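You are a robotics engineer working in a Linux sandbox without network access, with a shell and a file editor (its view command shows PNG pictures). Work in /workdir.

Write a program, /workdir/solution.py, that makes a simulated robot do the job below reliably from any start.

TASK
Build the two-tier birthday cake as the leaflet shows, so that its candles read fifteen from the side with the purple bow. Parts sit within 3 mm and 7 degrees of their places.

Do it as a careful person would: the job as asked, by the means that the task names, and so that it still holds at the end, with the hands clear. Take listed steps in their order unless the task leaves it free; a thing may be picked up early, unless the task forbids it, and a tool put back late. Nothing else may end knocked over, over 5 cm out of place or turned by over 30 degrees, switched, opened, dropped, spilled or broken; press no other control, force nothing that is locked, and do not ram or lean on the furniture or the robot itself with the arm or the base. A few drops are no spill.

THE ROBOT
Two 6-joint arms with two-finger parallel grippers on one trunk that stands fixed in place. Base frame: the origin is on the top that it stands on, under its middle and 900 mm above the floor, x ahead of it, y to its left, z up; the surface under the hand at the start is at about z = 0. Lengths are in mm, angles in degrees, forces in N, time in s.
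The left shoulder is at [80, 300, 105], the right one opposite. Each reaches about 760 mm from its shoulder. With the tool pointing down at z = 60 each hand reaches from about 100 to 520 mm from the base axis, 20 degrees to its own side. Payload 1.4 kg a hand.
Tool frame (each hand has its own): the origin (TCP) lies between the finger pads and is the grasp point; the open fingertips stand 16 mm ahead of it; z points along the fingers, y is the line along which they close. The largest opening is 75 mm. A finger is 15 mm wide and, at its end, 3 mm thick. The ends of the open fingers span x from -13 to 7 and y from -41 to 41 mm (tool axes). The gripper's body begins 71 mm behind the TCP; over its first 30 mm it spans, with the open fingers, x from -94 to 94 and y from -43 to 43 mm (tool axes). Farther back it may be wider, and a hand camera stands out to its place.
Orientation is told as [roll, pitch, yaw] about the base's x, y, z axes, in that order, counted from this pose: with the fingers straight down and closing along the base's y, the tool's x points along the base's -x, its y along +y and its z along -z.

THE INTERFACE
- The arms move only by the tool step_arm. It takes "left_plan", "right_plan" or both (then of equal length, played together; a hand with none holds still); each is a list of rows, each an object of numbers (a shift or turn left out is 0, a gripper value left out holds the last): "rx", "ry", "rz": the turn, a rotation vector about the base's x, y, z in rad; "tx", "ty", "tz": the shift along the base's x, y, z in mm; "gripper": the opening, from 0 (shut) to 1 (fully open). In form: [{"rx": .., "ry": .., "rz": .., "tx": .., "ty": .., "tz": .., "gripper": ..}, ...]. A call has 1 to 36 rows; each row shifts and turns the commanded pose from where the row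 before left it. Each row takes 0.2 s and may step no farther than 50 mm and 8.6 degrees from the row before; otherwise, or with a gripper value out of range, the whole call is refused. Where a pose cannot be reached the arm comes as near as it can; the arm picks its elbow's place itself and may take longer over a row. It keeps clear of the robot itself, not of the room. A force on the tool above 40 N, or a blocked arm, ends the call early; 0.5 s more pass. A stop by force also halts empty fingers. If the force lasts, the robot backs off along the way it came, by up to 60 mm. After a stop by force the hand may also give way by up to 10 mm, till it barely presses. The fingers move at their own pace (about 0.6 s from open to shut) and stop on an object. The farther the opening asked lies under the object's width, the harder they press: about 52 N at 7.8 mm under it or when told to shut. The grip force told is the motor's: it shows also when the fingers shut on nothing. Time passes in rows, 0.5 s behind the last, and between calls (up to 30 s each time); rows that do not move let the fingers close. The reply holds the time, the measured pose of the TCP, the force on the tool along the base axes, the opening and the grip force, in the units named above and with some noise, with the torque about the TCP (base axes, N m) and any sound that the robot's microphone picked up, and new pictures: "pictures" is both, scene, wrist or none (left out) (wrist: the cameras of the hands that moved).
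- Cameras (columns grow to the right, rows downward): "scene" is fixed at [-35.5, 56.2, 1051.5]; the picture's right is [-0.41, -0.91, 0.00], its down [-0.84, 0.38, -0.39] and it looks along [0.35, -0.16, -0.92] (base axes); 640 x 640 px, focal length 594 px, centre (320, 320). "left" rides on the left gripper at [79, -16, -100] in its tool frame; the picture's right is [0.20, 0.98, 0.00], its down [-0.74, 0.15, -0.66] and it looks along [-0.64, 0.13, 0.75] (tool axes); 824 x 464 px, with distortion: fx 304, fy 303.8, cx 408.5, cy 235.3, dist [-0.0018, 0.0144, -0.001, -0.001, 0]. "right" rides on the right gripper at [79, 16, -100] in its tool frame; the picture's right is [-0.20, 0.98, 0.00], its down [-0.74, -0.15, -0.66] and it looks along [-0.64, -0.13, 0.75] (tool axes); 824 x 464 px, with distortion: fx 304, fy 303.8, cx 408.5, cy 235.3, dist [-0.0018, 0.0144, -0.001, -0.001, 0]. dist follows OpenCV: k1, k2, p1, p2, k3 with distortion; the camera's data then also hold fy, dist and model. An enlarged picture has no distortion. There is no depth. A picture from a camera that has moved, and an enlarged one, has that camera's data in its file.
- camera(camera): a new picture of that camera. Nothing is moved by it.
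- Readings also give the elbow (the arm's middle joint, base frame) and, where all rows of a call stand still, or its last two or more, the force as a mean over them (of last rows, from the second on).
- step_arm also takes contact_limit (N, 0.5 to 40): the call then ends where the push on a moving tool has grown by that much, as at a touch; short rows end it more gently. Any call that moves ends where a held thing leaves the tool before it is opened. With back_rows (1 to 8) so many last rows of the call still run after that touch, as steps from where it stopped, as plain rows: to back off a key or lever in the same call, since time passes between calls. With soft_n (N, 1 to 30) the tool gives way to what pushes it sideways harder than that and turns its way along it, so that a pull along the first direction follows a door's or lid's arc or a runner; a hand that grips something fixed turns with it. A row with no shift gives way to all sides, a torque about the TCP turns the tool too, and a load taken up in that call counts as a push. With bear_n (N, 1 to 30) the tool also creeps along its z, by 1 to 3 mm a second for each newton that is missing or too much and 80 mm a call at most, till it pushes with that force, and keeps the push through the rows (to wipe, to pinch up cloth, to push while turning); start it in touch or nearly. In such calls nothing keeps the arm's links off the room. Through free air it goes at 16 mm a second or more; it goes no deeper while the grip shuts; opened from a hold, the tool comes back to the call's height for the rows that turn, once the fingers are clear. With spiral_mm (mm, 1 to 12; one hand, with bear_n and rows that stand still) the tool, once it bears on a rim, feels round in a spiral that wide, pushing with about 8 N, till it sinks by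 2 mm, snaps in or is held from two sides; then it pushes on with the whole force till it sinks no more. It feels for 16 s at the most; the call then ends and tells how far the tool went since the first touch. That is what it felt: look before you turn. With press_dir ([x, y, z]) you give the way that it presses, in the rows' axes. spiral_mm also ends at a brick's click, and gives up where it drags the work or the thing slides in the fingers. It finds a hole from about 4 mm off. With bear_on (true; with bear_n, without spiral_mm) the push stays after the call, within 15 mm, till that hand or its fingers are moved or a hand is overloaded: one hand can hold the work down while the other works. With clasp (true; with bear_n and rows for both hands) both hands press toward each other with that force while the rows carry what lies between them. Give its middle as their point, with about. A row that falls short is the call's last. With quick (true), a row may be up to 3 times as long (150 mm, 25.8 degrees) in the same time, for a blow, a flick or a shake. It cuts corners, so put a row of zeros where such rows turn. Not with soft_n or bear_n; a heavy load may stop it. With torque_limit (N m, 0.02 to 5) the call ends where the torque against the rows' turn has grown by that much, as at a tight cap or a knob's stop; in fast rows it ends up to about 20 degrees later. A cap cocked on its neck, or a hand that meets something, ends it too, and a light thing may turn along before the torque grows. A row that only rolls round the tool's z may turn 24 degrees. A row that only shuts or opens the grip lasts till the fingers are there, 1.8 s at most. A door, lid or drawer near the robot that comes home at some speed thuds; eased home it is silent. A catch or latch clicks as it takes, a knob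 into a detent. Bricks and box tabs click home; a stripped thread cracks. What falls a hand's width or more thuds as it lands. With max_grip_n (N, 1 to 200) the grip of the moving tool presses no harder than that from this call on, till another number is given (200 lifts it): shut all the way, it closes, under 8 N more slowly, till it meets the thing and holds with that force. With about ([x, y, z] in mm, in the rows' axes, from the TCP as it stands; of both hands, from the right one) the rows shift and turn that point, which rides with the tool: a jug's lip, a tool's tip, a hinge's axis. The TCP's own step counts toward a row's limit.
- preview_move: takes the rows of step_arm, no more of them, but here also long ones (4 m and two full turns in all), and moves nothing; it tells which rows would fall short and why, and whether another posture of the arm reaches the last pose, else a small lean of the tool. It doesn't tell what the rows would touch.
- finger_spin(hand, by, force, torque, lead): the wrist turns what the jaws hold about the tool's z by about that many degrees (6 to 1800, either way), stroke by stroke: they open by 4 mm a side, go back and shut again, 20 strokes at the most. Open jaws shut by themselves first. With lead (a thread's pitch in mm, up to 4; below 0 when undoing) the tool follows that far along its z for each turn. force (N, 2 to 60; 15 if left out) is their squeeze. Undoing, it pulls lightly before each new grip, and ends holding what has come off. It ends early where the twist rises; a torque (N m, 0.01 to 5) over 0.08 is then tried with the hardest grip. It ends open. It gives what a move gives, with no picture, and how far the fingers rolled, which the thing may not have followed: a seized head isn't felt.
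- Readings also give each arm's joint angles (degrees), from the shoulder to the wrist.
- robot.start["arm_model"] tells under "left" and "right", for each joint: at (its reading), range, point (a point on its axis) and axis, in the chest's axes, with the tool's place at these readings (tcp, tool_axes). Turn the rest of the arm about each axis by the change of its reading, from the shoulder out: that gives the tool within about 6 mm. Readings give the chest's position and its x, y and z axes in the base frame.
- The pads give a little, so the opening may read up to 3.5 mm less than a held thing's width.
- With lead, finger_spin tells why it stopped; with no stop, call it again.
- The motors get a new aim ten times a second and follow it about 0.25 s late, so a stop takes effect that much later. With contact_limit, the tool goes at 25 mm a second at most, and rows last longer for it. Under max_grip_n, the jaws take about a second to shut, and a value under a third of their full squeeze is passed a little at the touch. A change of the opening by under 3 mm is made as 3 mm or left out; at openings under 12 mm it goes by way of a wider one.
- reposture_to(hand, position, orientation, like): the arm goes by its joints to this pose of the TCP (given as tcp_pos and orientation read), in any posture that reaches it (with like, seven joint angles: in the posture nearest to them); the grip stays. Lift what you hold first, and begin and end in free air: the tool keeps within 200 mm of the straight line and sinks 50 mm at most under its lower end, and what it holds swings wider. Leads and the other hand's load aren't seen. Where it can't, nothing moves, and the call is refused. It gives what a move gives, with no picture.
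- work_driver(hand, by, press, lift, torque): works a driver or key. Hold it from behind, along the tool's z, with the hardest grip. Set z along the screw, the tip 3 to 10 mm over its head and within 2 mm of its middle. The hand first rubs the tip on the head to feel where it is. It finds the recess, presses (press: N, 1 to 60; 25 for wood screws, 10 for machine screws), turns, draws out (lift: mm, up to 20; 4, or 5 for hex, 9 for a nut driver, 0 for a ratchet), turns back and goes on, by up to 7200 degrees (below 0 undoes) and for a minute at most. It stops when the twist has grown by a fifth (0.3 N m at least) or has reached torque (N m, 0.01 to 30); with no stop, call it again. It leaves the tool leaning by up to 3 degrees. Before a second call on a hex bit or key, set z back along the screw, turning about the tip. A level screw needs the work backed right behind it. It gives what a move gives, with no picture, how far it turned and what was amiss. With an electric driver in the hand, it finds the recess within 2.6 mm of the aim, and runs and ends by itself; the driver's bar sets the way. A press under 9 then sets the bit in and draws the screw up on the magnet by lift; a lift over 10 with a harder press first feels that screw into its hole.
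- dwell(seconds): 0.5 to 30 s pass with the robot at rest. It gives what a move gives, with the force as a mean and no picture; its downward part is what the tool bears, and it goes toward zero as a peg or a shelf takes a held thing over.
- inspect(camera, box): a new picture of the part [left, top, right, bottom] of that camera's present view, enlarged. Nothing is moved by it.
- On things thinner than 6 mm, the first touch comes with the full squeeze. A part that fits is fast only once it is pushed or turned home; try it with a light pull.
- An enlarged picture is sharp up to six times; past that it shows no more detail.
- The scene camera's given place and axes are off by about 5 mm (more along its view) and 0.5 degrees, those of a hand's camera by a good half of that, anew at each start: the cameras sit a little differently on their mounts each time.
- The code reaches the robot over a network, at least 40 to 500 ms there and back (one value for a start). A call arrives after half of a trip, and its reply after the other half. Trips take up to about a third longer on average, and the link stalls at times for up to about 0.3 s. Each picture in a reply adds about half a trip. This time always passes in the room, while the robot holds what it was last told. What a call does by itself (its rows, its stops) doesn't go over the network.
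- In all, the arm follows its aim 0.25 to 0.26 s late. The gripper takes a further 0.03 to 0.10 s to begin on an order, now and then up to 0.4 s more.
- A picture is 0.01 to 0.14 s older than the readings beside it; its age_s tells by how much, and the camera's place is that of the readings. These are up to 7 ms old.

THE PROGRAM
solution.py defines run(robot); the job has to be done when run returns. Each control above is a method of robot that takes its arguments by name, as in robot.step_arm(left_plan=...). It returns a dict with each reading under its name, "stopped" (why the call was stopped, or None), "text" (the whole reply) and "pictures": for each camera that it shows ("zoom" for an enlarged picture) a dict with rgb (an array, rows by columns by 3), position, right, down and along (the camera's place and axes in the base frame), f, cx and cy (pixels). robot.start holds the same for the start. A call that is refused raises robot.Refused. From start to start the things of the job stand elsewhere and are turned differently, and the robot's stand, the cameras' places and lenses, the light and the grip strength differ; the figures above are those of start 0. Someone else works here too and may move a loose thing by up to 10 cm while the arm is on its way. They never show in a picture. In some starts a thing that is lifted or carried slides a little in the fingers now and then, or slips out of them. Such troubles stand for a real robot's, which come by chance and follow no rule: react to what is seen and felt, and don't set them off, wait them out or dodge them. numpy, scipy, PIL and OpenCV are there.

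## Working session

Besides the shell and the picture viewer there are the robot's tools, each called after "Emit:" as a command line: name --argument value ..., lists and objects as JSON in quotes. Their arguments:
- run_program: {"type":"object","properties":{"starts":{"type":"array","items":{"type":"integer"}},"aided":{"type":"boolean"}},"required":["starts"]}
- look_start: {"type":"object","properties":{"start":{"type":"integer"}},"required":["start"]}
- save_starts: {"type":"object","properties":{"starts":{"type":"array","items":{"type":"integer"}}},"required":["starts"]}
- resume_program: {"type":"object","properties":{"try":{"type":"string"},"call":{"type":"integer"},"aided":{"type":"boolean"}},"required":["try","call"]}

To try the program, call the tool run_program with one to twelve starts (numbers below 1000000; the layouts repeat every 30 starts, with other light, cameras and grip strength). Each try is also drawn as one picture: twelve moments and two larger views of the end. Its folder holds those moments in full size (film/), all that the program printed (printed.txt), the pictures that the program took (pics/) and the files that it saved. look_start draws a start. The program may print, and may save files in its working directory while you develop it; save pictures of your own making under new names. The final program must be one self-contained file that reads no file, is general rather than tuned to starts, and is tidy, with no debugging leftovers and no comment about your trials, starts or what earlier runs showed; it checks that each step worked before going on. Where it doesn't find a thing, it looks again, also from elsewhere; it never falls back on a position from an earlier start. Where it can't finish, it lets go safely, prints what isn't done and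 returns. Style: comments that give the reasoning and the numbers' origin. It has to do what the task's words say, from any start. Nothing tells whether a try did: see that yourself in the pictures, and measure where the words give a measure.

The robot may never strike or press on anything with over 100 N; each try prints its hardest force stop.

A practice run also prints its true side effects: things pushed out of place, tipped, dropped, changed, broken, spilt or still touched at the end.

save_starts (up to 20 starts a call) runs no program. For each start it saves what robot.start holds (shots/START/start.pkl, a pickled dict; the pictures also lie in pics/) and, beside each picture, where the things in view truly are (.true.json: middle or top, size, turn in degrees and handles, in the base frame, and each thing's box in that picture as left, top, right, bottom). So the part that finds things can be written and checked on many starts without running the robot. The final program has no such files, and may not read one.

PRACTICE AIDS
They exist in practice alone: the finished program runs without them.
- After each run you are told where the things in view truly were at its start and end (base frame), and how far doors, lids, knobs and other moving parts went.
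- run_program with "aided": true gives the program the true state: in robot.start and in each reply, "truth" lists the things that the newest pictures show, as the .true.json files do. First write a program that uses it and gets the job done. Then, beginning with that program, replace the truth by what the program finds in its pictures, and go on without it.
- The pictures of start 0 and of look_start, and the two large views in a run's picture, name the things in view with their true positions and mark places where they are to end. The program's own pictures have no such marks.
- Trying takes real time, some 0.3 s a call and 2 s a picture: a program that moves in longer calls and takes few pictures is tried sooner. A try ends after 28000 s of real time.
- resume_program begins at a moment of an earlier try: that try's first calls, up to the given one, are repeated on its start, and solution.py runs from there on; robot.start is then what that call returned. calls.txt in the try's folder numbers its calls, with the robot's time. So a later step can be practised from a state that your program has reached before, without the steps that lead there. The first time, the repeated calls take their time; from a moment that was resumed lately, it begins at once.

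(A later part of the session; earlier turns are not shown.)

```bash
cd /workdir && cat src/h_job.py
```

```text
# ---------------------------------------------------------------- the job

TRIES = 12           # for each place


class Place:
    """Where a part belongs: at a pose in the frame of one of the cakes, in a step of the leaflet."""

    def __init__(self, step, shape, base, *position):
        self.step, self.shape, self.base, self.local = step, shape, base, pose(position)
        self.thing = None


class Job:
    def __init__(self, robot):
        self.rig = Rig(robot)
        self.world, self.arms, self.eyes = self.rig.world, self.rig.arms, Lookout(self.rig)
        self.aim = None          # the place that the part in hand is meant for
        self.places = [
            *(Place(2, PILLAR, BIG_CAKE, x, y, BIG_TOP - 32) for x, y in PILLAR_HOLES),
            *(Place(3, ROSES[name], BIG_CAKE, x, y, BIG_TOP - 24) for name, holes in ROSE_HOLES.items() for x, y in holes),
            Place(4, SMALL_CAKE, BIG_CAKE, 0, 0, BIG_TOP + 62 - SMALL_PEG),
            Place(5, CROWN, SMALL_CAKE, 0, 0, SMALL_TOP),
            *(Place(6, CANDLES[name], SMALL_CAKE, x, y, SMALL_TOP - CANDLE_PEG) for name, (x, y) in SLOTS.items())]

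    def base(self, place):
        return self.world.named(place.base)[0]

    def seat(self, place):
        return self.base(place).T @ place.local

    def sits(self, place, thing):
        """Whether a part is measured to be in a place: the task's limits, and half a mm for the measuring."""
        off = inv(self.seat(place) @ thing.shape.middle) @ self.world.where(thing) @ thing.shape.middle
        turn = angle_between(off[:3, 2], UP) if thing.shape.round else np.linalg.norm(to_twist(off)[3:])
        return np.linalg.norm(off[:2, 3]) < 3.5 and abs(off[2, 3]) < 3 and turn < 7 * DEG

    def loose(self, shape):
        return [t for t in self.world.named(shape) if t not in [place.thing for place in self.places]]

    # -- gripping

    def take(self, plan):
        """Grips a part where it lies, or from the other hand."""
        thing, hand, giver, arm = plan.thing, plan.hand, plan.thing.hand, self.arms[plan.hand]

        def tool(back):
            return self.world.where(thing) @ plan.grip @ pose((0, 0, -back))

        self.rig.go(hand, self.world.readings_for(hand, tool(BACK)), plan.width + SPARE, ask=giver is None)
        outside = arm.tool
        try:
            for back in (BACK / 2, 0):
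                self.confirm(plan, first=back > 0)
                arm.slide(tool(back), plan.width + SPARE)
                arm.settle(tool(back), np.zeros(3), np.diag([1, 1, 0.7, 25, 25, 25]), 2.5 if back else 1.5, 3)
            arm.shut_gently() if thing.shape is SMALL_CAKE else arm.shut()
            if not (arm.holds() and plan.width - 7 < arm.state.width < plan.width + 6):
                self.world.shunned[hand].append(arm.state.q)
                raise Astray(thing, f"the fingers missed the {thing.shape.name}")
        except Setback:
            arm.open_to(plan.width + SPARE)
            arm.slide(outside, anyhow=True)
            raise
        self.world.hand_to(thing, hand)
        self.withdraw(giver) if giver else self.lift(thing)
        self.gauge(thing)

    def lift(self, thing):
        """Lifts a part just gripped. If that is stopped, the part is put back, to be gripped anew."""
        arm, stood = self.arms[thing.hand], self.world.where(thing)
        try:
            arm.slide(shifted(arm.tool, lift_height(thing.shape, stood) * UP))
        except Setback:
            if arm.holds():
                with contextlib.suppress(Setback):
                    arm.slide(stood @ inv(thing.T), step=5, anyhow=True)
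                self.let_go(thing)
                self.world.reset(thing, stood, (2, 4))
            raise

    def confirm(self, plan, first):
        """Checks from close by that a part is as the plan has it, and that the grip still has room."""
        thing = plan.thing
        if thing.hand:
            self.eyes.gauge(thing, [plan.hand, thing.hand][:1 + first], (0.7, 2) if first else (0.2, 0.5))
            return
        before = thing.T
        if self.eyes.look(plan.hand, thing)[0] < (FITS_WELL if first and not thing.sought else FITS):
            raise Astray(thing, f"the {thing.shape.name} is not as it was")
        space, tools = Space(self.world, plan.hand, [thing], []), np.array([before, thing.T]) @ plan.grip
        was, now = space.gap(space.joints(tools), plan.width + SPARE)
        if now < min(was, 0) - 3:
            raise Setback(f"the {thing.shape.name} calls for another grip")

    def gauge(self, thing):
        """Makes sure of a part's pose in the hand; where the hand's own camera cannot, the other helps."""
        hand, eyes, colours = thing.hand, [], set(thing.shape.samples)
        if self.eyes.gauge(thing, [hand], (1.5, 4)) >= colours:
            return
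        for _ in range(3):
            eyes.append(self.world.camera(self.rig.views[-1 - bool(eyes)])[:3, 3])
            seen = self.eyes.view_from(OTHER[hand], apply(self.world.where(thing), thing.shape.skin), eyes, without=[thing], rise=(5, 60))
            found = self.eyes.gauge(thing, [OTHER[hand]] * seen + [hand], (1.5, 4))
            # Where the other hand does not get to, what could be checked has to do for now.
            if found >= colours or found and not seen:
                return
        if found:
            return
        self.lay_down(thing)
        raise Astray(thing, f"the {thing.shape.name} could not be made out in the hand")

    def withdraw(self, hand):
        """Eases the arm, so that it does not spring, opens the fingers and backs them out."""
        arm = self.arms[hand]
        for move in (lambda: arm.shift_joints(np.zeros(6)), lambda: arm.open_to(arm.state.width + LET_GO + 2),
                     lambda: arm.slide(arm.tool @ pose((0, 0, -BACK)), anyhow=True)):
            with contextlib.suppress(Setback):
                move()

    def let_go(self, thing):
        hand = thing.hand
        self.world.hand_to(thing, None)
        self.withdraw(hand)

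    def set_down(self, thing, T):
        hand, arm = thing.hand, self.arms[thing.hand]
        self.rig.go(hand, self.world.readings_for(hand, shifted(T, 26 * UP) @ inv(thing.T), arm.load))
        self.eyes.gauge(thing, [hand], (1, 2))
        for height in (12, -2):
            arm.slide(shifted(T, height * UP) @ inv(thing.T), step=5)
            arm.settle(shifted(T, height * UP) @ inv(thing.T), thing.T[:3, 3], np.diag([1, 1, 0.1, 40, 40, 40]), 2.5, 3 * (height > 0))
        self.let_go(thing)
        self.world.reset(thing, T, (3, 3, 1, 1, 1, 4))
        self.eyes.look(hand, thing)

    def lay_down(self, thing):
        """Frees the hand: the small cake goes back where it stood, any other part onto the bare table."""
        T = thing.stood if thing.shape is SMALL_CAKE else resting_place(self.world, thing)
        if T is None:
            raise Setback(f"no room to lay the {thing.shape.name} down")
        self.set_down(thing, T)

    # -- placing

    def put(self, plan, place):
        """Fits a held part into its seat, lets it go, and checks that it sits."""
        thing, hand, base = plan.thing, plan.hand, self.base(place)
        Fitting(self.eyes, plan, base, place.local).run()
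        self.let_go(thing)
        # Let go, the part drops home and rights itself; the small cake may also stay up on the pillars.
        T = self.seat(place) @ pose(R=rot(2, to_twist(inv(self.seat(place)) @ thing.T)[5] * thing.shape.round))
        if thing.shape is SMALL_CAKE:
            self.world.reset(thing, shifted(T, 3 * UP), (1.5, 1.5, 4, 3, 3, 2))
        else:
            self.world.reset(thing, T, (1, 1, 3, 2, 2, 2))
        shares = [self.eyes.look(camera, base, thing)[1] for camera in (OTHER[hand], hand)]
        if not any(share >= FITS for share in shares):
            raise Astray(thing, f"the {thing.shape.name} is not seen in its place")
        if not self.sits(place, thing):
            # One view tells little of depth, and taking a part out again has its own risks.
            self.world.loosen(thing, (2, 3))
            self.eyes.look_round([thing], 3, rise=(15, 50))
        if not self.sits(place, thing):
            raise Setback(f"the {thing.shape.name} does not sit right")

    def carry(self, thing, place):
        """Gets a held part into its place, from hand to hand if need be."""
        for _ in range(5):
            plan = plan_held(self.world, thing, self.seat(place))
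            if plan.cost == np.inf:
                break
            if plan.at is None:
                return self.put(plan, place)
            self.rig.go(thing.hand, self.world.readings_for(thing.hand, plan.at @ inv(thing.T)))
            self.take(plan)
        self.lay_down(thing)
        raise Astray(thing, f"the {thing.shape.name} could not be got to its place with that grip")

    def hardest_first(self, places):
        """A place that its neighbours would make hard to reach is filled before them."""
        def cost(place):
            others = [p.shape.solids.at(self.seat(p)) for p in places if p is not place]
            return min(place_costs(self.world, hand, place.shape, Grips.of(place.shape), self.seat(place), others).min()
                       for hand in HANDS)

        return sorted(places, key=cost, reverse=True) if len(places) > 1 else places

    def fetch(self, places):
        """Picks up a part for one of these places."""
        known = [place for place in self.hardest_first(places) if self.loose(place.shape)]
        if not known:
            return self.eyes.seek_everywhere()
        options = []
        for bold, place in itertools.product((False, True), known):
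            options.append((plan_pick(self.world, self.loose(place.shape), self.seat(place), bold), place))
            if options[-1][0].cost < 5 * HANDOVER_COST:
                break
        plan, place = min(options, key=lambda option: option[0].cost)
        if plan.cost == np.inf:
            self.world.shunned = {hand: [] for hand in HANDS}
            raise Astray(self.loose(place.shape)[0], f"no grip suits the {place.shape.name}")
        if plan.thing.score < SURE and not plan.thing.sought:
            return self.eyes.seek(plan.thing)
        self.aim, plan.thing.stood = place, plan.thing.T
        self.take(plan)
        if plan.at is not None:
            self.set_down(plan.thing, plan.at)

    def fill(self, places):
        """One attempt to fill one of these places, from whatever state the last one left."""
        held = [t for t in self.world.things if t.hand]
        if not held:
            self.fetch(places)
        for thing in [t for t in self.world.things if t.hand]:
            self.carry(thing, self.aim)

    def recover(self, setback):
        """Makes the model true again after a setback."""
        lost = [setback.thing] if isinstance(setback, Astray) and not setback.thing.hand else []
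        for thing in [t for t in self.world.things if t.hand]:
            self.arms[thing.hand].send(np.zeros((3, 6)))
            if not self.arms[thing.hand].holds():
                self.world.hand_to(thing, None)
                lost.append(thing)
        for thing in lost:
            self.eyes.seek(thing)

    def open_places(self):
        """The places still to be filled in the first unfinished step of the leaflet."""
        for step in sorted({place.step for place in self.places}):
            places = [place for place in self.places if place.step == step]
            for place in places:
                if place.thing not in self.world.things:
                    place.thing = next((t for t in self.loose(place.shape) if not t.hand and self.sits(place, t)), None)
                    if place.thing:
                        self.world.shunned = {hand: [] for hand in HANDS}
            if not all(place.thing for place in places):
                return [place for place in places if not place.thing]
        return []

    def review(self):
        """Looks at the finished cake from several sides. A part that no view finds in its place is sought anew."""
        places = [place for place in self.places if place.shape is not PILLAR]
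        for place in places:
            self.world.loosen(place.thing, (1, 2))
        shares = self.eyes.look_round([place.thing for place in places], 4, distance=(230, 330), rise=(10, 45))
        for place, seen in zip(places, np.transpose(shares)):
            if (seen < FITS).sum() > 1 and not (seen >= FITS).any() or not self.sits(place, place.thing):
                raise Astray(place.thing, f"the {place.shape.name} has not stayed in its place")

    def build(self):
        """Works through the leaflet; tells whether all is done."""
        tries = collections.Counter()
        while True:
            places = self.open_places()
            state = sum(place.thing is not None for place in self.places)
            tries[state] += 1
            if tries[state] > TRIES:
                return False
            try:
                if not places:
                    self.review()
                    return True
                self.fill(places)
            except Setback as setback:
                print(setback)
                with contextlib.suppress(Setback):
                    self.recover(setback)

    def stand_clear(self):
        for thing in [t for t in self.world.things if t.hand] * 3:
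            with contextlib.suppress(Setback):
                if thing.hand:
                    self.lay_down(thing)
        self.rig.stand_back()


def run(robot):
    job = Job(robot)
    try:
        job.eyes.survey()
    except Setback as setback:
        print(f"Nothing is built: {setback}.")
        return
    done = job.build()
    job.stand_clear()
    missing = [place.shape.name for place in job.places if place.thing not in job.world.things]
    print("The cake is built." if done else f"Not done: {', '.join(missing) or 'the last check'}.")
```

```bash
cd /workdir && cat src/g_look.py src/g_put.py
```

```text
# ---------------------------------------------------------------- looking

# Postures (degrees) that show the table from many sides and with all joints well turned, so that
# the arms' errors can be told apart. They and the ways between them keep the hand above the
# height of the cakes, and away from the far side, where tall things stand.
SURVEY = {
    "right": [(26, -2, 106, 78, -65, 22), (43, 8, 80, 74, -19, 98), (14, -31, 110, 75, -52, 100), (-5, -48, 120, 78, -48, 61),
              (34, -37, 99, 76, 26, -49), (-9, -42, 79, 72, 39, -110), (-48, -5, 77, 72, -3, -109), (-10, -16, 83, 79, 54, -56)],
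    "left": [(-33, -46, 122, 79, 73, -42), (-34, -39, 82, 80, 56, -96), (-10, -13, 92, 81, 31, -88), (-16, -14, 67, 60, 5, -106),
             (21, 14, 48, 77, 5, -111), (-38, 14, 65, 79, -14, 6), (-40, -6, 61, 78, -32, 71), (-21, -20, 53, 68, 20, 110),
             (-10, 8, 74, 80, -46, 94), (13, 1, 91, 75, -42, 100), (3, -26, 91, 79, -59, 55)]}
PARTS = [*CANDLES.values(), *2 * list(ROSES.values()), *4 * [PILLAR], CROWN]
UNSEEN = Solids.of(box((150, 760), (-700, 700), (0, 112)))      # where parts may stand that are not yet found
FITS, FITS_WELL = 0.55, 0.68      # shares of an outline found: true poses reach the first, wrong ones seldom the second
ASTRAY = 135         # how far from its last place a part is sought first: it may have been moved by 100 mm


def rate(thing, fits):
    """How well a thing fits in some views, at best as well as its worst colour; and the colours seen."""
    found = {colour: max(lines.found.get(colour, -1) for _, lines in fits) for colour in thing.shape.samples if fits}
    found = {colour: share for colour, share in found.items() if share >= 0}
    return (min(np.mean([lines.share for _, lines in fits]), *found.values()) if found else 0), set(found)


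class Lookout:
    """Takes the pictures that keep the world's model true."""

    def __init__(self, rig):
        self.rig, self.world = rig, rig.world
        self.cake, self.ghosts = None, []

    def look(self, hand, *things):
        """Takes a picture and learns from it. Gives the share of each thing's outline found; nan if out of sight."""
        view = self.rig.picture(hand)
        for landmark in [self.cake, *self.world.named(*BOARDS.values())]:
            if landmark not in things:
                self.world.measure(view, landmark, need=0.65)
        fits = [self.world.measure(view, thing, need=FITS) for thing in things]
        return [np.nan if lines is None else lines.share for lines in fits]

    def view_from(self, hand, points, seen_from=(), extra=(), without=(), **options):
        """Moves a hand's camera to where it sees the points; tells whether it got there."""
        if any(t.hand == hand for t in self.world.things):
            return False
        other = self.world.arm_solids(OTHER[hand], self.world.arms[OTHER[hand]])
        blockers = Solids.join(self.world.solids(without) + [other] + [s for s in extra if s is not UNSEEN])
        for q in viewpoint(self.rig.space(hand, extra), points, seen_from, blockers=blockers, **options)[:3]:
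            with contextlib.suppress(Setback):
                self.rig.go(hand, q, 10, extra, ask=False)
                return True
        return False

    def survey(self):
        """Finds the big things and the arms' errors, then the bow and the parts."""
        def visit(hand, q, width=2):
            arm = self.rig.arms[hand]
            # A posture that is not quite reached gives as good a view.
            with contextlib.suppress(Setback):
                arm.follow(arm.path_along([np.linspace(arm.state.q, q, 60)]), width)

        for hand in HANDS:
            # The fingers stay open on the way up: a part may be standing between them.
            visit(hand, HOME, None)
            self.rig.picture(hand)
            visit(hand, PARKS[hand][0])
        for attempt in range(2):
            for hand, postures in SURVEY.items():
                visit(hand, HOME)
                # A second round raises the shoulder, which gives other views and only more clearance.
                for q in np.array(postures) * DEG - np.array([0, 8, 0, 0, 0, 0]) * DEG * attempt:
                    visit(hand, q)
                    self.rig.picture(hand)
                visit(hand, HOME)
                visit(hand, PARKS[hand][0])
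            self.cake = find_landmarks(self.world, self.rig.views)
            if self.cake:
                break
        else:
            raise Setback("the large cake is not to be seen")
        find_bottle(self.world, self.rig.views)
        find_small_cake(self.world, self.rig.views, (100, -620, 0), (520, 200, 24))
        self.find_bow()
        self.cover((110, -620), (400, -100), 3)
        self.cover((150, -50), (690, 500), 3)
        self.find_missing(*TABLE)

    def cover(self, low, high, most, distance=(260, 400)):
        """Takes pictures of those places in a box that fewer than four views show, `most` at most."""
        points = np.stack(np.meshgrid(np.arange(low[0], high[0], 25), np.arange(low[1], high[1], 25), 24.0), -1).reshape(-1, 3)
        points[np.linalg.norm(points[:, :2] - self.cake.T[:2, 3], axis=1) < 100, 2] += BIG_TOP - 10
        points = points[Solids.join(self.world.solids() + [ROOM]).gap(points, 0) > 8]
        near = np.linalg.norm(points[:, None] - points, axis=-1) < 130
        eyes, seen, lack = [], [], np.full(len(points), 4.0)

        def count(view):
            camera = self.world.camera(view)
            eyes.append(camera[:3, 3])
            seen.append(view.shows(view.pixels(apply(inv(camera), points))) & ~self.world.blockers(view).hide(eyes[-1], points))
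            np.maximum(lack - seen[-1], 0, out=lack)

        for view in self.rig.views:
            count(view)
        for _ in range(most):
            if (near @ lack ** 2).max(initial=0) < 30:
                return
            which = near[(near @ lack ** 2).argmax()] & (lack > 0)
            before = [eye for eye, shown in zip(eyes, seen) if shown[which].mean() > 0.5]
            for hand in HANDS[::1 if points[which, 1].mean() > -60 else -1]:
                self.rig.make_way(OTHER[hand], extra=[UNSEEN])
                if self.view_from(hand, points[which], before, [UNSEEN], distance=distance, rise=(35, 80)):
                    self.look(hand)
                    count(self.rig.views[-1])
                    which &= ~seen[-1]
                    break
            # What stays hidden must not use up all the pictures.
            lack[which] = np.maximum(lack[which] - 1, 0)

    def find_bow(self):
        """Turns the large cake's frame so that its x axis points at the bow."""
        for attempt in range(7):
            shares, seen = bow_shares(self.world, self.rig.views, self.cake)
            open_ = (shares > 0.05) | (seen < 0.6)
            if shares.max() > 0.4 or open_.sum() == 1:
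                side = shares.argmax() if shares.max() > 0.4 else open_.argmax()
                self.world.reset(self.cake, self.cake.T @ pose(R=rot(2, side * np.pi / 2)), (0.7, 0.7, 0.2, 0.1, 0.1, 0.4))
                return
            # Of the sides that may have it, the one nearest to the robot is the easiest to see.
            sides = [self.cake.T @ pose(R=rot(2, k * np.pi / 2)) for k in np.flatnonzero(open_ | ~open_.any())]
            side = sorted(sides, key=lambda T: T[0, 0])[attempt // 2 % len(sides)]
            hand = "left" if side[1, 0] > -0.5 else "right"
            if self.view_from(hand, apply(side, BOW * (1.03, 1.03, 1)), extra=[UNSEEN], facing=side[:3, 0], rise=(30, 65)):
                self.look(hand)
        raise Setback("the bow is not to be seen")

    def find_missing(self, low, high):
        """Looks in the present views for all parts that the model lacks, within a box."""
        known = list(self.world.things)
        if not self.world.named(SMALL_CAKE):
            find_small_cake(self.world, self.rig.views, (*low[:2], 0), (*high[:2], 24 if high[2] < 120 else 144))
        wanted = [shape for shape in dict.fromkeys(PARTS) for _ in range(PARTS.count(shape) - len(self.world.named(shape)))]
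        likely = np.array([t.T[:3, :3] for t in self.world.named(BOARDS["right"], SMALL_CAKE)] or [np.eye(3)])
        if wanted:
            find_parts(self.world, self.rig.views, wanted, low, high, likely, self.ghosts)
        return [thing for thing in self.world.things if thing not in known]

    def look_round(self, things, count, measure=True, **options):
        """Takes pictures of things from several sides, with both hands if they get there. Gives the shares."""
        points = np.vstack([apply(self.world.where(t), t.shape.skin[:max(40 // len(things), 8)]) for t in things])
        near, far = HANDS[::1 if points[:, 1].mean() > -60 else -1]
        eyes, shares = [], []
        for hand in (near, near, far, far, near, near):
            if len(eyes) < count:
                with contextlib.suppress(Setback):
                    self.rig.make_way(OTHER[hand])
                if self.view_from(hand, points, eyes, without=things, **options):
                    shares.append(self.look(hand, *things * measure))
                    eyes.append(self.world.camera(self.rig.views[-1])[:3, 3])
        return shares

    def seek(self, thing):
        """Forgets where a part was, and looks for it: right there, then round there, then everywhere."""
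        middle = (self.world.where(thing) @ thing.shape.middle)[:3, 3]
        self.rig.stand_back()
        self.rig.views = []
        self.look_round([thing], 4, False, rise=(25, 65))
        found = [thing]
        for reach in (40, ASTRAY):
            low, high = np.maximum(middle - reach, TABLE[0]), np.minimum(middle + reach, TABLE[1])
            low[2], high[2] = TABLE[0][2], 280 if np.linalg.norm(middle[:2] - self.cake.T[:2, 3]) < 150 else TABLE[1][2]
            if reach == ASTRAY:
                self.cover(low, high, 6, (190, 320))
            for part in found:
                self.world.remove(part)
            found = self.find_missing(low, high)
            for part in found:
                part.sought = True
            if any(part.shape is thing.shape and part.score > SURE for part in found):
                return
        if not any(part.shape is thing.shape for part in found):
            self.ghosts.append(middle)
            self.seek_everywhere()

    def seek_everywhere(self):
        self.rig.stand_back()
        self.rig.views = []
        self.cover(*TABLE, 22)
        self.find_missing(TABLE[0], (*TABLE[1][:2], 112))

    def gauge(self, thing, hands, spread_, *bases, wide=True):
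        """Measures how a held part sits in the fingers, with these hands' cameras.

        Gives the colours that were made out; none if the part was not. wide: it may have swung far.
        """
        world, views = self.world, []
        if not self.rig.arms[thing.hand].holds():
            raise Setback(f"the {thing.shape.name} has slipped out")
        for hand in hands:
            self.look(hand, *bases)
            views.append(self.rig.views[-1])
        if thing.shape is SMALL_CAKE:
            # The whole cake narrows by as much as its 12 mm dowel does between the fingers.
            thing.looks = SMALL_CAKE.squeezed(thing.T[1, :3], min(world.arms[thing.hand].width / 12 + 0.02, 1))
        world.loosen(thing, spread_)
        fits = [(view, lines) for view in views for lines in [world.fit(view, thing)] if lines is not None]
        if wide and rate(thing, fits)[0] < FITS_WELL:
            fits = self.refind(thing, views, fits)
        share, colours = rate(thing, fits)
        if share < FITS:
            return set()
        for view, lines in fits:
            world.measure(view, thing, lines.T, FITS)
        return colours

    def refind(self, thing, views, fits):
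        """Tries other poses for a held part, and moves it to one that fits clearly better. Gives the fits.

        It may have slid, or swung about the line along which the fingers close; a rose's round
        head may have rolled any way.
        """
        world, held, doubt = self.world, thing.T, self.world.P[thing.index].copy()
        poses = [pose(R=rot(1, swing * DEG)) @ held for swing in (0, 20, -20, 45, -45, 70, -70)]
        if thing.shape in ROSES.values():
            head = pose((0, 0, STATIONS[thing.shape][0][0]))
            poses += list(held @ head @ pose(R=frame(spread(60), (0.36, 0.48, 0.8))) @ inv(head))
        best, colours = (max(rate(thing, fits)[0], FITS), None, fits), set(thing.shape.samples)
        for T in poses:
            world.reset(thing, T, (3.5, 9))
            others = line_up(world, views, thing)[1]
            share, seen = rate(thing, others)
            # A pose that hides what would tell against it is no evidence.
            share -= 0.03 if T is poses[0] else 0.15 if seen >= colours else 1
            best = max(best, (share, thing.T, others), key=lambda option: option[0])
        if best[1] is None:
            thing.T, world.P[thing.index], world.P[:, thing.index] = held, doubt, doubt.T
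        else:
            world.reset(thing, best[1], (2, 5))
        return best[2]
# ---------------------------------------------------------------- fitting a part into its seat

# How far a part's tip may miss and still be led in: the hole's half width less the tip's.
CATCH = {PILLAR: 4.5, SMALL_CAKE: 2.2, CROWN: 2.2, **dict.fromkeys(ROSES.values(), 3), **dict.fromkeys(CANDLES.values(), 2)}


class Fitting:
    """The way of a held part into its seat, watched by both cameras."""

    def __init__(self, eyes, plan, base, local):
        """The seat is the pose `local` on the thing `base`."""
        self.eyes, self.world, self.base, self.local = eyes, eyes.world, base, local
        self.thing, self.hand, self.arm = plan.thing, plan.hand, eyes.rig.arms[plan.hand]
        self.depth, self.catch, self.name = SINKS[plan.thing.shape], CATCH[plan.thing.shape], plan.thing.shape.name
        self.planned, self.turn = plan.thing.T, plan.grip @ plan.thing.T     # the turn it goes in with
        self.sides = []          # the places from which the other camera has looked
        # The small cake hides most of the large one, so the pillars serve as landmarks too.
        self.marks = [base] + self.world.named(PILLAR) * (plan.thing.shape is SMALL_CAKE)

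    @property
    def seat(self):
        return self.base.T @ self.local

    def tool(self, height, aside=(0, 0)):
        """The tool's pose with the part so far above its seat."""
        return shifted(self.seat, (*aside, height)) @ self.turn @ inv(self.thing.T)

    def height(self):
        return self.world.where(self.thing)[2, 3] - self.seat[2, 3]

    def way(self):
        """Readings on the way down, and on the way out without the part."""
        tools = [self.tool(self.depth + 18), self.tool(self.depth / 2), self.tool(0), self.tool(0) @ pose((0, 0, -BACK))]
        return self.world.readings_for(self.hand, np.array(tools), self.arm.load)

    def rise_to(self, height):
        self.arm.slide(shifted(self.arm.tool, (height - self.height()) * UP), anyhow=True)

    def change_side(self):
        """Takes the other camera to a new side of the seat, out of this arm's way; tells whether it got there."""
        sweep = [self.world.arm_solids(self.hand, ArmState(q, 0, self.arm.state.width + LET_GO)) for q in self.way()]
        points = np.vstack([self.thing.shape.skin, np.outer(np.linspace(-4, self.depth / 2, 20), UP)])
        before = self.sides + [apply(self.tool(0), CAMERA[self.hand][None, :3, 3])[0]]
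        moved = self.eyes.view_from(OTHER[self.hand], apply(shifted(self.seat, (self.depth + 6) * UP), points),
                                    before, sweep, [self.thing], rise=(10, 42))
        self.sides.append((self.world.tool(OTHER[self.hand]) @ CAMERA[OTHER[self.hand]])[:3, 3])
        return moved

    def gauge(self, spread_, wide=True):
        return self.eyes.gauge(self.thing, [OTHER[self.hand], self.hand], spread_, *self.marks, wide=wide)

    def sight(self, spread_, sides):
        """Measures the part, from so many more sides if need be, till its tip is known to a quarter of the catch."""
        seen = self.gauge(spread_)
        for _ in range(sides):
            if seen and self.world.tip_doubt(self.thing, self.base) < self.catch / 4 or not self.change_side():
                break
            seen = self.gauge((0.1, 0.2))
        if not seen:
            raise Setback(f"the {self.name} cannot be made out above its place")
        space = Space(self.world, self.hand, [self.thing], [])
        if (np.linalg.norm(to_twist(inv(self.planned) @ self.thing.T)[3:]) > 12 * DEG
                or space.gap(self.way(), self.arm.state.width + LET_GO).min() < GRAZE - 2):
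            raise Setback(f"the {self.name} sits otherwise in the fingers than was planned for")

    def run(self):
        """Ends with the part ready to be let go; after a setback it is held well above its seat."""
        self.eyes.rig.go(self.hand, self.way()[0])
        self.change_side()
        self.sight((2.5, 5), 2)
        try:
            self.perch() if self.thing.shape is SMALL_CAKE else self.plug()
        except Setback:
            self.rise_to(max(self.depth + 18, self.height()))
            raise

    def plug(self):
        """Pokes the part into its hole. If the measured spot is missed twice, spots round it are tried."""
        spread_ = (0.3, 0.6)
        for aside in np.vstack([np.zeros((2, 2)), circle(0.8 * self.catch, 0, n=5)[[0, 2, 4, 1, 3], :2]]):
            self.arm.slide(self.tool(self.depth + 6, aside))
            self.sight(spread_, 2 * (len(self.sides) < 5))
            self.arm.poke(self.tool(self.depth, aside), self.thing.T[:3, 3], 20, self.catch / 3)
            if self.sink():
                return
            self.rise_to(self.depth + 5)
            spread_ = (1, 2.5)
        self.world.shunned[self.hand].append(self.arm.state.q)
        raise Setback(f"the {self.name} does not find its way in")

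    def sink(self):
        """Lowers the part as far as it goes; tells whether that is far enough for it to drop home."""
        enough = max(self.depth - 12, 3.5)
        stalled = False
        # Short steps keep the push under 7 N, should the part stand on the hole's rim. The joints'
        # friction may swallow such a step, but not a dip.
        while (before := self.height()) > 1:
            dipped = stalled or before > self.depth - 5
            self.arm.dip(self.thing.T[:3, 3], 5) if dipped else self.arm.slide(self.tool(max(before - 10, -3)), step=4)
            stalled = self.height() > before - 1.5
            if stalled and dipped:
                break
        # The hand also sinks when the part slides between the fingers.
        if self.height() > enough or not self.gauge((2, 3), wide=False) or self.height() > enough:
            return False
        if self.height() > 1.5:
            self.rise_to(max(self.height() - 10, -4))
        return True

    def perch(self):
        """Stands the small cake on the pillars' heads.

        Squeezed, its pegs stand some 5 mm inside their holes along the fingers' line, and spring into
        them when it is let go. That evens out 2 mm along this line, but nothing across it.
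        """
        pegs = np.array([(x, y, 0) for x, y in PILLAR_HOLES])
        # At the touch the cake pivots a little between the fingers, so a point near those is aimed.
        point = (self.thing.T @ pose((0, 0, 55)))[:3, 3]
        # What is good enough grows with each try, from half of the catch to all of it.
        for within in np.linspace(0.55, 1, 6) * self.catch:
            self.arm.slide(self.tool(self.depth + 6))
            self.sight((0.5, 1), 2 * (len(self.sides) < 4))
            self.arm.poke(self.tool(self.depth), point, 45, self.catch / 3)
            seen = self.gauge((0.7, 1), wide=False)
            misses = (apply(self.world.where(self.thing), pegs) - apply(self.seat, pegs)) * (1, 1, 0)
            line = unit(self.arm.tool[:3, 1] * (1, 1, 0))
            misses -= line * np.clip(misses.mean(0) @ line, -2, 2)
            if seen and np.linalg.norm(misses, axis=1).max() < within and self.height() < self.depth + 2.5:
                return
            self.rise_to(self.depth + 5)
        raise Setback(f"the {self.name} cannot be stood true on the pillars")
```

```bash
cd /workdir && cat src/e_take.py src/e_plan.py
```

```text
# ---------------------------------------------------------------- grips

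MASS = {SMALL_CAKE: 0.46, PILLAR: 0.02, CROWN: 0.03, **dict.fromkeys([*ROSES.values(), *CANDLES.values()], 0.01)}
# How deep a part sinks into its seat.
SINKS = {SMALL_CAKE: SMALL_PEG, PILLAR: 32, CROWN: 40,
         **dict.fromkeys(ROSES.values(), 24), **dict.fromkeys(CANDLES.values(), CANDLE_PEG)}
ALL_ROUND = np.arange(0, 360, 10)
# Where a shape is gripped: height on its axis, width there, turns about the axis, and a cost.
STATIONS = {
    PILLAR: [(89, 24, ALL_ROUND, 0), (68, 18, ALL_ROUND, 0), (56, 18, ALL_ROUND, 0.2), (16, 14, ALL_ROUND, 1)],
    SMALL_CAKE: [(85, 12, ALL_ROUND, 0)],
    CROWN: [(52, 31, ALL_ROUND, 0.5), (62, 36, ALL_ROUND, 1), (24, 19.2, ALL_ROUND, 0), (10, 19.2, ALL_ROUND, 0.5)],
    **dict.fromkeys(ROSES.values(), [(35, 30, ALL_ROUND, 0), (10, 5.1, ALL_ROUND, 1)]),
    CANDLES["candle 1"]: [(z, 12, (90, 270), cost) for z, cost in ((30, 0.5), (42, 0), (55, 0.3))]
    + [(37, 9.4, (0, 180), 1.5), (8, 3.6, (90, 270), 2)],
    CANDLES["candle 5"]: [(z, 12, (90, 270), cost) for z, cost in ((27, 0.5), (42, 0), (57, 0.3))]
    + [(32, 27, (0, 180), 1.5), (8, 3.6, (90, 270), 2)]}
SPARE = 14           # by so much the fingers open wider than the part: twice the hand's error, on each side
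LET_GO = 7           # and by so much to let go of it
BACK = 35            # the straight way in and out: the fingertips' 16 mm and the widest part's half
HANDOVER_COST = 4.0  # about that of a grip with 2 mm of room: a hand-over is one more thing that may fail


class Grips:
    """All ways to grip a shape. T[kind, spin] are the tool's poses in the shape's frame.

    Only a round shape has more than one spin: it may be put down at another than it was taken.
    """

    def __init__(self, T, width, cost):
        self.T, self.width, self.cost = np.array(T), np.array(width, float), np.array(cost, float)

    @staticmethod
    @functools.cache
    def of(shape, bold=False):
        """bold: a rose's head is nearly a ball, so the fingers may also close on it askew."""
        rows = []
        for (height, width, spins, cost), lean, back, skew in itertools.product(
                STATIONS[shape], range(-170, 181, 10), (2, 10), (0, -20, 20, -40, 40, -60, 60)):
            if skew and not (bold and shape in ROSES.values() and width > 10 and back > 2 and 30 <= abs(lean) <= 150):
                continue
            turn = rot(2, np.array(spins) * DEG) @ rot(1, lean * DEG) @ TOOL_DOWN @ rot(2, skew * DEG)
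            T = pose((0, 0, height), turn) @ pose((1.5, 0, -back))
            # The fingers must shut on this station first, and pass the rest of the shape on their way in.
            shut = shape.solids.gap(*hand_spheres("left", T[0], width)).min()
            way_in = T[0] @ pose(np.outer(range(0, -BACK, -7), UP))
            if shut > -0.8 and shape.solids.gap(*hand_spheres("left", way_in, width + SPARE)).min() > 3:
                # The small cake hangs safest where its dowel lies along the fingers.
                cost += back / 16 + abs(skew) / 20 + (lean / 25) ** 2 * (shape is SMALL_CAKE)
                rows += [(T, width, cost)] if shape.round else [(t[None], width, cost) for t in T]
        return Grips(*zip(*rows))

    @classmethod
    def present(cls, thing, width):
        """The grip that a part is held with. The holes' play lets it go in leaning by 3 degrees."""
        spins = rot(2, ALL_ROUND * DEG if thing.shape.round else np.zeros(1))
        leans = [np.eye(3)] + [rot(2, a) @ rot(0, 3 * DEG) @ rot(2, -a) for a in np.arange(0, 360, 60) * DEG]
        return cls([pose(R=lean @ spins) @ inv(thing.T) for lean in leans], [width] * 7, [0] + [1] * 6)


def tightness(gap):
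    """The cost of a gap: nothing at 12 mm, 4 at 2 mm and 10 where it grazes."""
    return np.where(gap > GRAZE, 4 * ((12 - np.clip(gap, GRAZE, 12)) / 10) ** 3, np.inf)


def stance_cost(space, tool, width, spare, rises):
    """The cost of tool poses (..., 4, 4) that are entered along the fingers and left upward, or the reverse."""
    shape, tool = tool.shape[:-2], tool.reshape(-1, 4, 4)
    width, alive, cost = np.broadcast_to(width, shape).ravel(), np.arange(len(tool)), np.full(len(tool), np.inf)
    gap, room = np.full(len(tool), 12.0), np.full(len(tool), 14 * DEG)
    for back, rise in [(0, 0), (BACK, 0), (BACK / 2, 0)] + [(0, rise) for rise in rises]:
        q = space.joints(shifted(tool[alive] @ pose((0, 0, -back)), rise * UP))
        gap[alive] = np.minimum(gap[alive], space.gap(q, width[alive] + spare * (rise == 0), 12))
        room[alive] = np.minimum(room[alive], joint_room(q))
        alive = alive[gap[alive] > GRAZE]
    cost[alive] = (tightness(gap) + 5 * (1 - room / (14 * DEG)) ** 2)[alive]
    return cost.reshape(shape)


def lift_height(shape, T):
    """How far a part is lifted straight up: a standing one may stick in a hole as deep as its peg."""
    return 18 + SINKS[shape] * (T[2, 2] > 0.9)


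def pick_costs(world, hand, thing, grips, T, without=()):
    """The cost of each grip for lifting a part from pose T, or for laying it there."""
    space, rise = Space(world, hand, [thing, *without], []), lift_height(thing.shape, T)
    return stance_cost(space, T @ grips.T, grips.width[:, None], SPARE, (rise / 2, rise)) + grips.cost[:, None]


def place_costs(world, hand, shape, grips, seat, extra=()):
    """The cost of each grip for lowering a part into its seat."""
    space = Space(world, hand, [t for t in world.things if t.hand], list(extra))
    space.load, tool, depth = MASS[shape], seat @ grips.T, SINKS[shape]
    # A push along the fingers is steadiest, and the camera sees the peg best from the side.
    eye = unit(apply(tool, CAMERA[hand][None, :3, 3])[..., 0, :] - seat[:3, 3])
    return (stance_cost(space, tool, grips.width[:, None], LET_GO, (depth / 2 + 4, depth + 18))
            + 1.2 * (1 + tool[..., 2, 2]) + np.abs(eye[..., 2]) ** 4 + grips.cost[:, None])


def crowding(hand, tools, widths, other, width, spare):
    """The cost of a hand's grips on a part that the other hand has with the grip `other`."""
    solids = Solids.join([gripper_solids(OTHER[hand], width + wider).at(other @ pose((0, 0, -back)))
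                          for wider, back in ((0, 0), (spare, 0), (spare, 20))])
    gap = np.full(tools.shape[:2], 14.0)
    for back in (0, 15, 30):
        alive = np.nonzero(gap > 2)
        spheres = hand_spheres(hand, tools[alive] @ pose((0, 0, -back)), widths[alive[0]])
        gap[alive] = np.minimum(gap[alive], solids.gap(*spheres, 14).min(-1))
    # Both arms' errors add up here, so the gap counts as 2 mm less.
    return tightness(np.where(gap > 2, gap - 2, -np.inf))


def ways_on(world, shape, grips, seat):
    """Yields the cost of getting a part to its seat, for each hand and each kind of grip.

    At first without a hand-over, then with one more allowed each time.
    """
    costs = {hand: place_costs(world, hand, shape, grips, seat).min(1) for hand in HANDS}
    yield costs
    for _ in range(0 if shape is SMALL_CAKE else 3):
        before, costs = costs, dict(costs)
        for hand in HANDS:
            left = before[OTHER[hand]].copy()
            for _ in range(10):
                k = left.argmin()
                if left[k] == np.inf:
                    break
                shared = crowding(hand, grips.T, grips.width + LET_GO, grips.T[k, 0], grips.width[k], SPARE).min(1)
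                costs[hand] = np.minimum(costs[hand], left[k] + HANDOVER_COST + shared + grips.cost)
                # Grips much like this one would tell nothing new.
                left[np.linalg.norm(apply(grips.T[:, 0], [(0, 0, 0), (0, 0, -40), (0, 30, 0)])
                                    - apply(grips.T[k, 0], [(0, 0, 0), (0, 0, -40), (0, 30, 0)]), axis=-1).max(1) < 19] = np.inf
        yield costs


class Plan:
    """The next thing to do with a part: which hand is to grip it how, and where it is to be then."""

    def __init__(self, cost=np.inf, thing=None, hand=None, grip=None, width=None, at=None):
        self.cost, self.thing, self.hand, self.grip, self.width, self.at = cost, thing, hand, grip, width, at


def cheapest(plans):
    return min(plans, key=lambda plan: plan.cost, default=Plan())


def best_grip(thing, hand, grips, costs, at=None):
    kind, spin = np.unravel_index(costs.argmin(), costs.shape)
    return Plan(costs[kind, spin], thing, hand, grips.T[kind, spin], grips.width[kind], at)


def plan_pick(world, things, seat, bold=False):
    """The best part and grip to begin the way to a seat with.

    bold: with grips askew too, and nudging other loose parts that lie in the fingers' way.
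    """
    shape, best = things[0].shape, Plan()
    grips = Grips.of(shape, bold)
    picks = {(thing, hand): pick_costs(world, hand, thing, grips, thing.T) for thing in things for hand in HANDS}
    if bold:
        light = [t for t in world.things if t.shape in MASS and t.shape is not SMALL_CAKE and t.T[2, 3] < BIG_TOP / 2]
        picks = {(thing, hand): np.minimum(costs, pick_costs(world, hand, thing, grips, thing.T, light) + 8)
                 for (thing, hand), costs in picks.items()}
    least = min(costs.min() for costs in picks.values())
    for count, onward in enumerate(ways_on(world, shape, grips, seat)):
        best = cheapest(best_grip(thing, hand, grips, costs + onward[hand][:, None]) for (thing, hand), costs in picks.items())
        if best.cost <= least + min(costs.min() for costs in onward.values()) + (count + 1) * (HANDOVER_COST + 1):
            break
    if shape is not SMALL_CAKE:
        return best
    # The small cake is too heavy to hand over, but it fits its stand at each quarter turn.
    for quarters in (1, 2, 3):
        turned = things[0].T @ pose(R=rot(2, quarters * np.pi / 2))
        there = {hand: pick_costs(world, hand, things[0], grips, turned) for hand in HANDS}
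        then = HANDOVER_COST + min((there[hand] + onward[hand][:, None]).min() for hand in HANDS)
        best = cheapest([best] + [best_grip(things[0], hand, grips, picks[things[0], hand] + there[hand] + then, turned)
                                  for hand in HANDS])
    return best


def plan_meeting(world, thing, grips, onward):
    """Where the hands best meet, and how the other one takes the part, given its costs from there on."""
    giver, taker, rng, best = thing.hand, OTHER[thing.hand], world.rng, Plan()
    given, width = inv(thing.T), world.arms[giver].width + 2
    kinds = np.flatnonzero(np.isfinite(onward))
    costs = (crowding(taker, grips.T[kinds], grips.width[kinds] + SPARE, given, width, LET_GO)
             + onward[kinds, None] + HANDOVER_COST)
    # The hands meet over the table's middle, in one of many random poses that suit both arms.
    spaces = {hand: Space(world, hand, [thing], []) for hand in HANDS}
    meetings = pose(rng.uniform((180, -260, 110), (430, 260, 380), (6000, 3)), Rotation.random(6000, random_state=rng).as_matrix())
    q = spaces[giver].joints(meetings @ given)
    meetings = meetings[(joint_room(q) > 8 * DEG) & (Space(world, giver, others=[]).gap(q, width) > MARGIN)]
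    for k in np.argsort((costs + rng.uniform(0, 0.7, costs.shape)).ravel())[:60]:
        kind, spin = kinds[k // costs.shape[1]], k % costs.shape[1]
        cost, grip, wide = costs.ravel()[k], grips.T[kind, spin], grips.width[kind]
        if cost >= best.cost:
            continue
        at = meetings[joint_room(spaces[taker].joints(meetings @ grip)) > 8 * DEG][:40]
        extra = (stance_cost(spaces[giver], at @ given, width, LET_GO, ()) + at[:, 2, 3] / 300
                 + stance_cost(spaces[taker], at @ grip, wide, SPARE, ()))
        for i in np.argsort(extra)[:3]:
            if cost + extra[i] < best.cost:
                arm = world.arm_solids(giver, ArmState(spaces[giver].joints(at[i] @ given), 0, width))
                if Space(world, taker, [thing], [arm]).gap(spaces[taker].joints(at[i, None] @ grip), wide)[0] > 1:
                    best = Plan(cost + extra[i], thing, taker, grip, wide, at[i])
    return best


def plan_held(world, thing, seat):
    """What to do with a held part: the grip as it is to stand on the seat, or a hand-over."""
    held, grips = Grips.present(thing, world.arms[thing.hand].width + 2), Grips.of(thing.shape)
    best = best_grip(thing, thing.hand, held, place_costs(world, thing.hand, thing.shape, held, seat))
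    if thing.shape is not SMALL_CAKE and best.cost > 2 * HANDOVER_COST:
        for count, onward in enumerate(ways_on(world, thing.shape, grips, seat)):
            best = cheapest([best, plan_meeting(world, thing, grips, onward[OTHER[thing.hand]])])
            if best.cost < (count + 4) * HANDOVER_COST:
                break
    return best


def resting_place(world, thing):
    """A pose just above a free spot of the table, at which the hand can let a part go; or None."""
    hand, rng, count = thing.hand, world.rng, 600
    turns = rot(2, rng.uniform(0, 2 * np.pi, count)) @ rot(1, rng.uniform(0, 1.2, count)) @ rot(2, rng.uniform(0, 2 * np.pi, count))
    T = pose(rng.uniform((200, -450, 0), (500, 450, 0), (count, 3)), turns @ TOOL_DOWN @ thing.T[:3, :3])
    T[:, 2, 3] = 3 - apply(T, thing.shape.corners)[..., 2].min(1)
    space, middle = Space(world, hand, [thing], []), (T @ thing.shape.middle)[:, :3, 3]
    cost = (stance_cost(space, T @ inv(thing.T), world.arms[hand].width, SPARE, (20, 40)) + middle[:, 2] / 5
            + tightness(space.solids.gap(middle, thing.shape.radius + 10)))
    return T[cost.argmin()] if cost.min() < np.inf else None
# ---------------------------------------------------------------- clearance and routes

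def finger_spheres():
    sections, rows = np.array(FINGER_SECTIONS[::-1], float), [(-80, 12, -53, 13)]
    for z in (14.7, 9, 2, -7, -17, -29, -48):
        x0, x1, thick = (np.interp(z, sections[:, 0], sections[:, k]) for k in (1, 2, 3))
        count = int(np.ceil((x1 - x0 - thick) / max(thick, 7))) + 1
        rows += [(x, thick / 2, z, thick / 2) for x in np.linspace(x0 + thick / 2, x1 - thick / 2, count)]
    return np.array(rows)


# Spheres are rows (x, y, z, radius). Those away from the fingertips are drawn some mm too large.
FINGER_SPHERES = finger_spheres()
BODY_SPHERES = {hand: np.array([(x, y, -70, 20) for x in (-80, -56, -32, -9) for y in (-31, 0, 31)]
                               + [(-44, 0, z, 36) for z in (-105, -140, -175)] + [(87, -18 * s, -111, 27)]
                               + [(x, -7 * s, -113, 18) for x in (5, 30, 55)], float) for hand, s in SIDE.items()}
ALONG_LINKS = np.array([np.interp(np.r_[0.4:1:4j, 1.2:2:5j, 2.5, 3], range(4), row) for row in np.eye(4)]).T
LINK_RADIUS = 48

# The robot's mast and the arms' feet, and the back of the table, which is crowded with the kitchen's things.
ROOM = Solids.of([Piece(np.vstack([circle(65, 0, 15), circle(65, 630, -87, -13)]))]
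                 + [p for x, y, _ in BASE.values() for p in box((x - 38, x + 38), (y - 102, y + 102), (0, 58))]
                 + box((735, 1200), (-900, 900), (0, 450)) + box((530, 735), (-900, -200), (0, 170)))
MARGIN = 20          # in free moves: the arm trails its path by up to a degree, 9 mm at the hand
GRAZE = -1.5         # the least gap of all: the spheres stand out of the true fingers by about that
TRAVEL_COST = np.array([1.0, 1.0, 0.8, 0.6, 0.5, 0.4])
USEFUL_MIN = JOINT_MIN + np.array([0, 0, 10, 0, 0, 0]) * DEG      # an elbow that is nearly straight cannot be steered
HOME = np.array([0, -10, 75, 75, 0, 0]) * DEG
PARKS = {hand: np.array([(35 * s, -30, 80, 75, 0, 0), (75 * s, 0, 65, 80, 0, 0)]) * DEG for hand, s in SIDE.items()}


def hand_spheres(hand, tool, width):
    """The middles (..., n, 3) and the radii of a gripper's spheres; width may be an array too."""
    local = np.vstack([FINGER_SPHERES, FINGER_SPHERES * (1, -1, 1, 1), BODY_SPHERES[hand]])
    side = np.repeat([0.5, -0.5, 0], [len(FINGER_SPHERES)] * 2 + [len(BODY_SPHERES[hand])])
    return apply(tool, local[:, :3] + (np.asarray(width)[..., None] * side)[..., None] * (0, 1, 0)), local[:, 3]


def joint_room(q):
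    """How far the nearest joint is from its limit."""
    return np.minimum(q - USEFUL_MIN, JOINT_MAX - q).min(-1)


class Space:
    """What one arm, with what it holds, has to keep clear of."""

    def __init__(self, world, hand, without=(), others=None):
        """others: the solids of the other arm, if it is not to be taken as it stands."""
        self.world, self.hand = world, hand
        held = [t for t in world.things if t.hand == hand]
        self.load = sum(MASS[t.shape] for t in held)
        self.held = np.vstack([np.zeros((0, 3))] + [apply(t.T, t.shape.skin) for t in held if t not in without])
        if others is None:
            others = [world.arm_solids(OTHER[hand], world.arms[OTHER[hand]])]
        self.solids = Solids.join([ROOM] + world.solids(list(without) + held) + others)

    def joints(self, tool):
        return self.world.readings_for(self.hand, tool, self.load)

    def gap(self, q, width, far=MARGIN + 5.0):
        """The least gap at readings q (n, 6); minus infinity where a joint is at its limit."""
        gaps, inside = np.full(len(q), -np.inf), joint_room(q) > 2 * DEG
        if not inside.any():
            return gaps
        tool, points = self.world.chain_at(self.hand, q[inside], self.load)
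        middles, radii = hand_spheres(self.hand, tool, np.broadcast_to(width, len(q))[inside])
        middles, radii = np.hstack([middles, apply(tool, self.held)]), np.r_[radii, np.ones(len(self.held))]
        # The hand against the arm's own foot and upper arm.
        own = np.hstack([points[:, :1] * (1, 1, 0.3), points[:, :1], (ALONG_LINKS @ points)[:, :3]])
        near = np.linalg.norm(middles[:, ::2, None] - own[:, None], axis=-1) - radii[::2, None] - LINK_RADIUS
        middles, radii = np.hstack([middles, ALONG_LINKS @ points]), np.r_[radii, np.full(len(ALONG_LINKS), LINK_RADIUS)]
        gaps[inside] = np.minimum(np.minimum(self.solids.gap(middles, radii, far), middles[..., 2] - radii).min(1),
                                  near.min((1, 2)))
        # A posture at which a move has failed counts as an obstacle some 8 degrees wide.
        for failed in self.world.shunned[self.hand]:
            gaps = np.minimum(gaps, 100 * (np.linalg.norm((q - failed) * TRAVEL_COST, axis=1) - 8 * DEG))
        return gaps


def route(space, width, start, goal, joints=lambda q: q, weights=TRAVEL_COST, lift=None):
    """Clear straight legs between two states; None if there are none.

    The states are joint readings, unless `joints` makes readings of them. A tree of paths grows
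    from each end, at random and toward the state `lift`, till a leg joins the two.
    """
    rng, ends = space.world.rng, np.array([start, goal])
    lift = np.r_[(start[0] + goal[0]) / 2, HOME[1:]] if lift is None else lift
    tight = np.minimum(space.gap(joints(ends), width), MARGIN)
    if tight[1] < GRAZE:
        return None
    tight[0] = max(tight[0], -30)

    def length(a, b):
        return np.linalg.norm((a - b) * weights, axis=-1)

    def reached(a, b, count):
        """For legs from states a to states b: which of `count` states along each are reached."""
        states = np.linspace(a, b, count + 1)[1:].reshape(-1, len(start))
        # Near its ends a route may be as tight as they are.
        need = np.minimum(margin, (tight - 2 + 50 * length(states[:, None], ends)).min(1))
        return np.minimum.accumulate((space.gap(joints(states), width) > need).reshape(count, -1))

    def first_clear(a, b):
        return next((k for k in np.flatnonzero(reached(a, b, 6)[-1])
                     if reached(a[k], b[k], int(length(a[k], b[k]) / 0.04) + 1).all()), None)

    def grow(tree, tips, count=30):
        size = rng.uniform(0.15, 1, (count, 1))
        aims = start + (goal - start) * np.clip(rng.uniform(-0.5, 1.5, (count, 1)), 0, 1)
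        aims += (lift - aims) * size * rng.uniform(0, 1, aims.shape) + 0.2 * size * rng.standard_normal(aims.shape) / weights
        stems = length(aims[:, None], tips).argmin(1)
        # Half of the shoots go any way from anywhere: that is what leads out of a narrow place.
        stems[::2] = rng.integers(len(tips), size=count // 2)
        aims[::2] = tips[stems[::2]] + rng.standard_normal(aims[::2].shape) / weights
        shoots = (aims - tips[stems]) * (0.4 / length(aims, tips[stems]))[:, None]
        shares = reached(tips[stems], tips[stems] + shoots, 10).mean(0)
        tree += [tree[k] + [tips[k] + share * shoot] for k, shoot, share in zip(stems, shoots, shares) if share > 0.15]

    trees = [[start]], [[goal]]
    # Where the full margin leaves no way, half of it has to do.
    for margin in np.clip(np.linspace(1.3, 0.3, 24), 0.5, 1) * MARGIN:
        tips = [np.array([path[-1] for path in tree]) for tree in trees]
        apart = length(tips[0][:, None], tips[1])
        i, j = np.unravel_index(np.argsort(apart * rng.uniform(1, 2, apart.shape), axis=None)[:40], apart.shape)
        if (k := first_clear(tips[0][i], tips[1][j])) is not None:
            path, legs = np.array(trees[0][i[k]] + trees[1][j[k]][::-1]), []
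            while len(path) > 1:
                skip = first_clear(path[:1].repeat(len(path) - 2, 0), path[:1:-1]) if len(path) > 2 else None
                step = 1 if skip is None else len(path) - 1 - skip
                legs.append(joints(np.linspace(path[0], path[step], 60)))
                path = path[step:]
            return legs
        for tree, ends_ in zip(trees, tips):
            grow(tree, ends_)
    return None


def level_route(space, width, start, goal):
    """A route between two tool poses that turns the held thing about the vertical alone."""
    def joints(states):
        return space.joints(pose(states[:, :3], rot(2, states[:, 3]) @ start[:3, :3]))

    turn = goal[:3, :3] @ start[:3, :3].T
    turn = np.arctan2(turn[1, 0], turn[0, 0])
    for turn in (turn, turn - 2 * np.pi * np.sign(turn)):
        a, b = np.r_[start[:3, 3], 0], np.r_[goal[:3, 3], turn]
        legs = route(space, width, a, b, joints, np.array([1 / 350] * 3 + [0.4]), np.r_[(a + b)[:2] / 2, b[2] + 30, turn / 2])
        if legs and np.abs(np.diff(np.vstack(legs), axis=0)).max() < 30 * DEG:
            return legs
    return None


def viewpoint(space, points, seen_from=(), distance=(190, 300), rise=(20, 60), blockers=None, facing=None):
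    """Readings from which the hand's camera sees most of the points, and from a new side.

    Gives a few, the best first. facing: the points' normals, if they lie on a surface.
    """
    world, hand, rng, count = space.world, space.hand, space.world.rng, 4000
    middle, high, around = points.mean(0), rng.uniform(*rise, count) * DEG, rng.uniform(0, 2 * np.pi, count)
    outward = np.c_[np.cos(high) * np.cos(around), np.cos(high) * np.sin(around), np.sin(high)]
    away = rng.uniform(*distance, count)
    # The fingers fill the picture's lower middle, so the points go into its upper half.
    R = (frame(-outward, -UP) @ rot(2, rng.normal(0, 1.0, count)) @ rot(0, -rng.uniform(5, 22, count) * DEG)
         @ rot(1, rng.uniform(-25, 25, count) * DEG))
    cameras = pose(middle + outward * away[:, None], R)
    q = space.joints(cameras @ inv(world.mount(hand)))
    cost = away / distance[0] + 0.35 * np.linalg.norm((q - world.arms[hand].q) * TRAVEL_COST, axis=1)
    for eye in seen_from:
        cost += 2 * np.abs(outward @ unit(eye - middle)) ** 3
    usable = np.flatnonzero(joint_room(q) > 6 * DEG)
    usable = usable[np.argsort(cost[usable])[:400]]
    usable = usable[space.gap(q[usable], world.arms[hand].width) > MARGIN]
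    usable = np.r_[usable[:30], rng.permutation(usable[30:])[:40]]
    own = gripper_solids(hand, world.arms[hand].width, False).at(inv(world.mount(hand)))
    for k in usable:
        eye, local = cameras[k, :3, 3], apply(inv(cameras[k]), points)
        shown = ((np.abs(local[:, :2]) < local[:, 2:] * (1.2, 0.68)).all(1) & ~own.hide(np.zeros(3), local, 2)
                 & ~(blockers or space.solids).hide(eye, points, 1))
        cost[k] += 8 * (1 - np.mean(shown * (1 if facing is None else (facing * unit(eye - points)).sum(1) > 0.25)))
    return q[usable[np.argsort(cost[usable])[:4]]]
```

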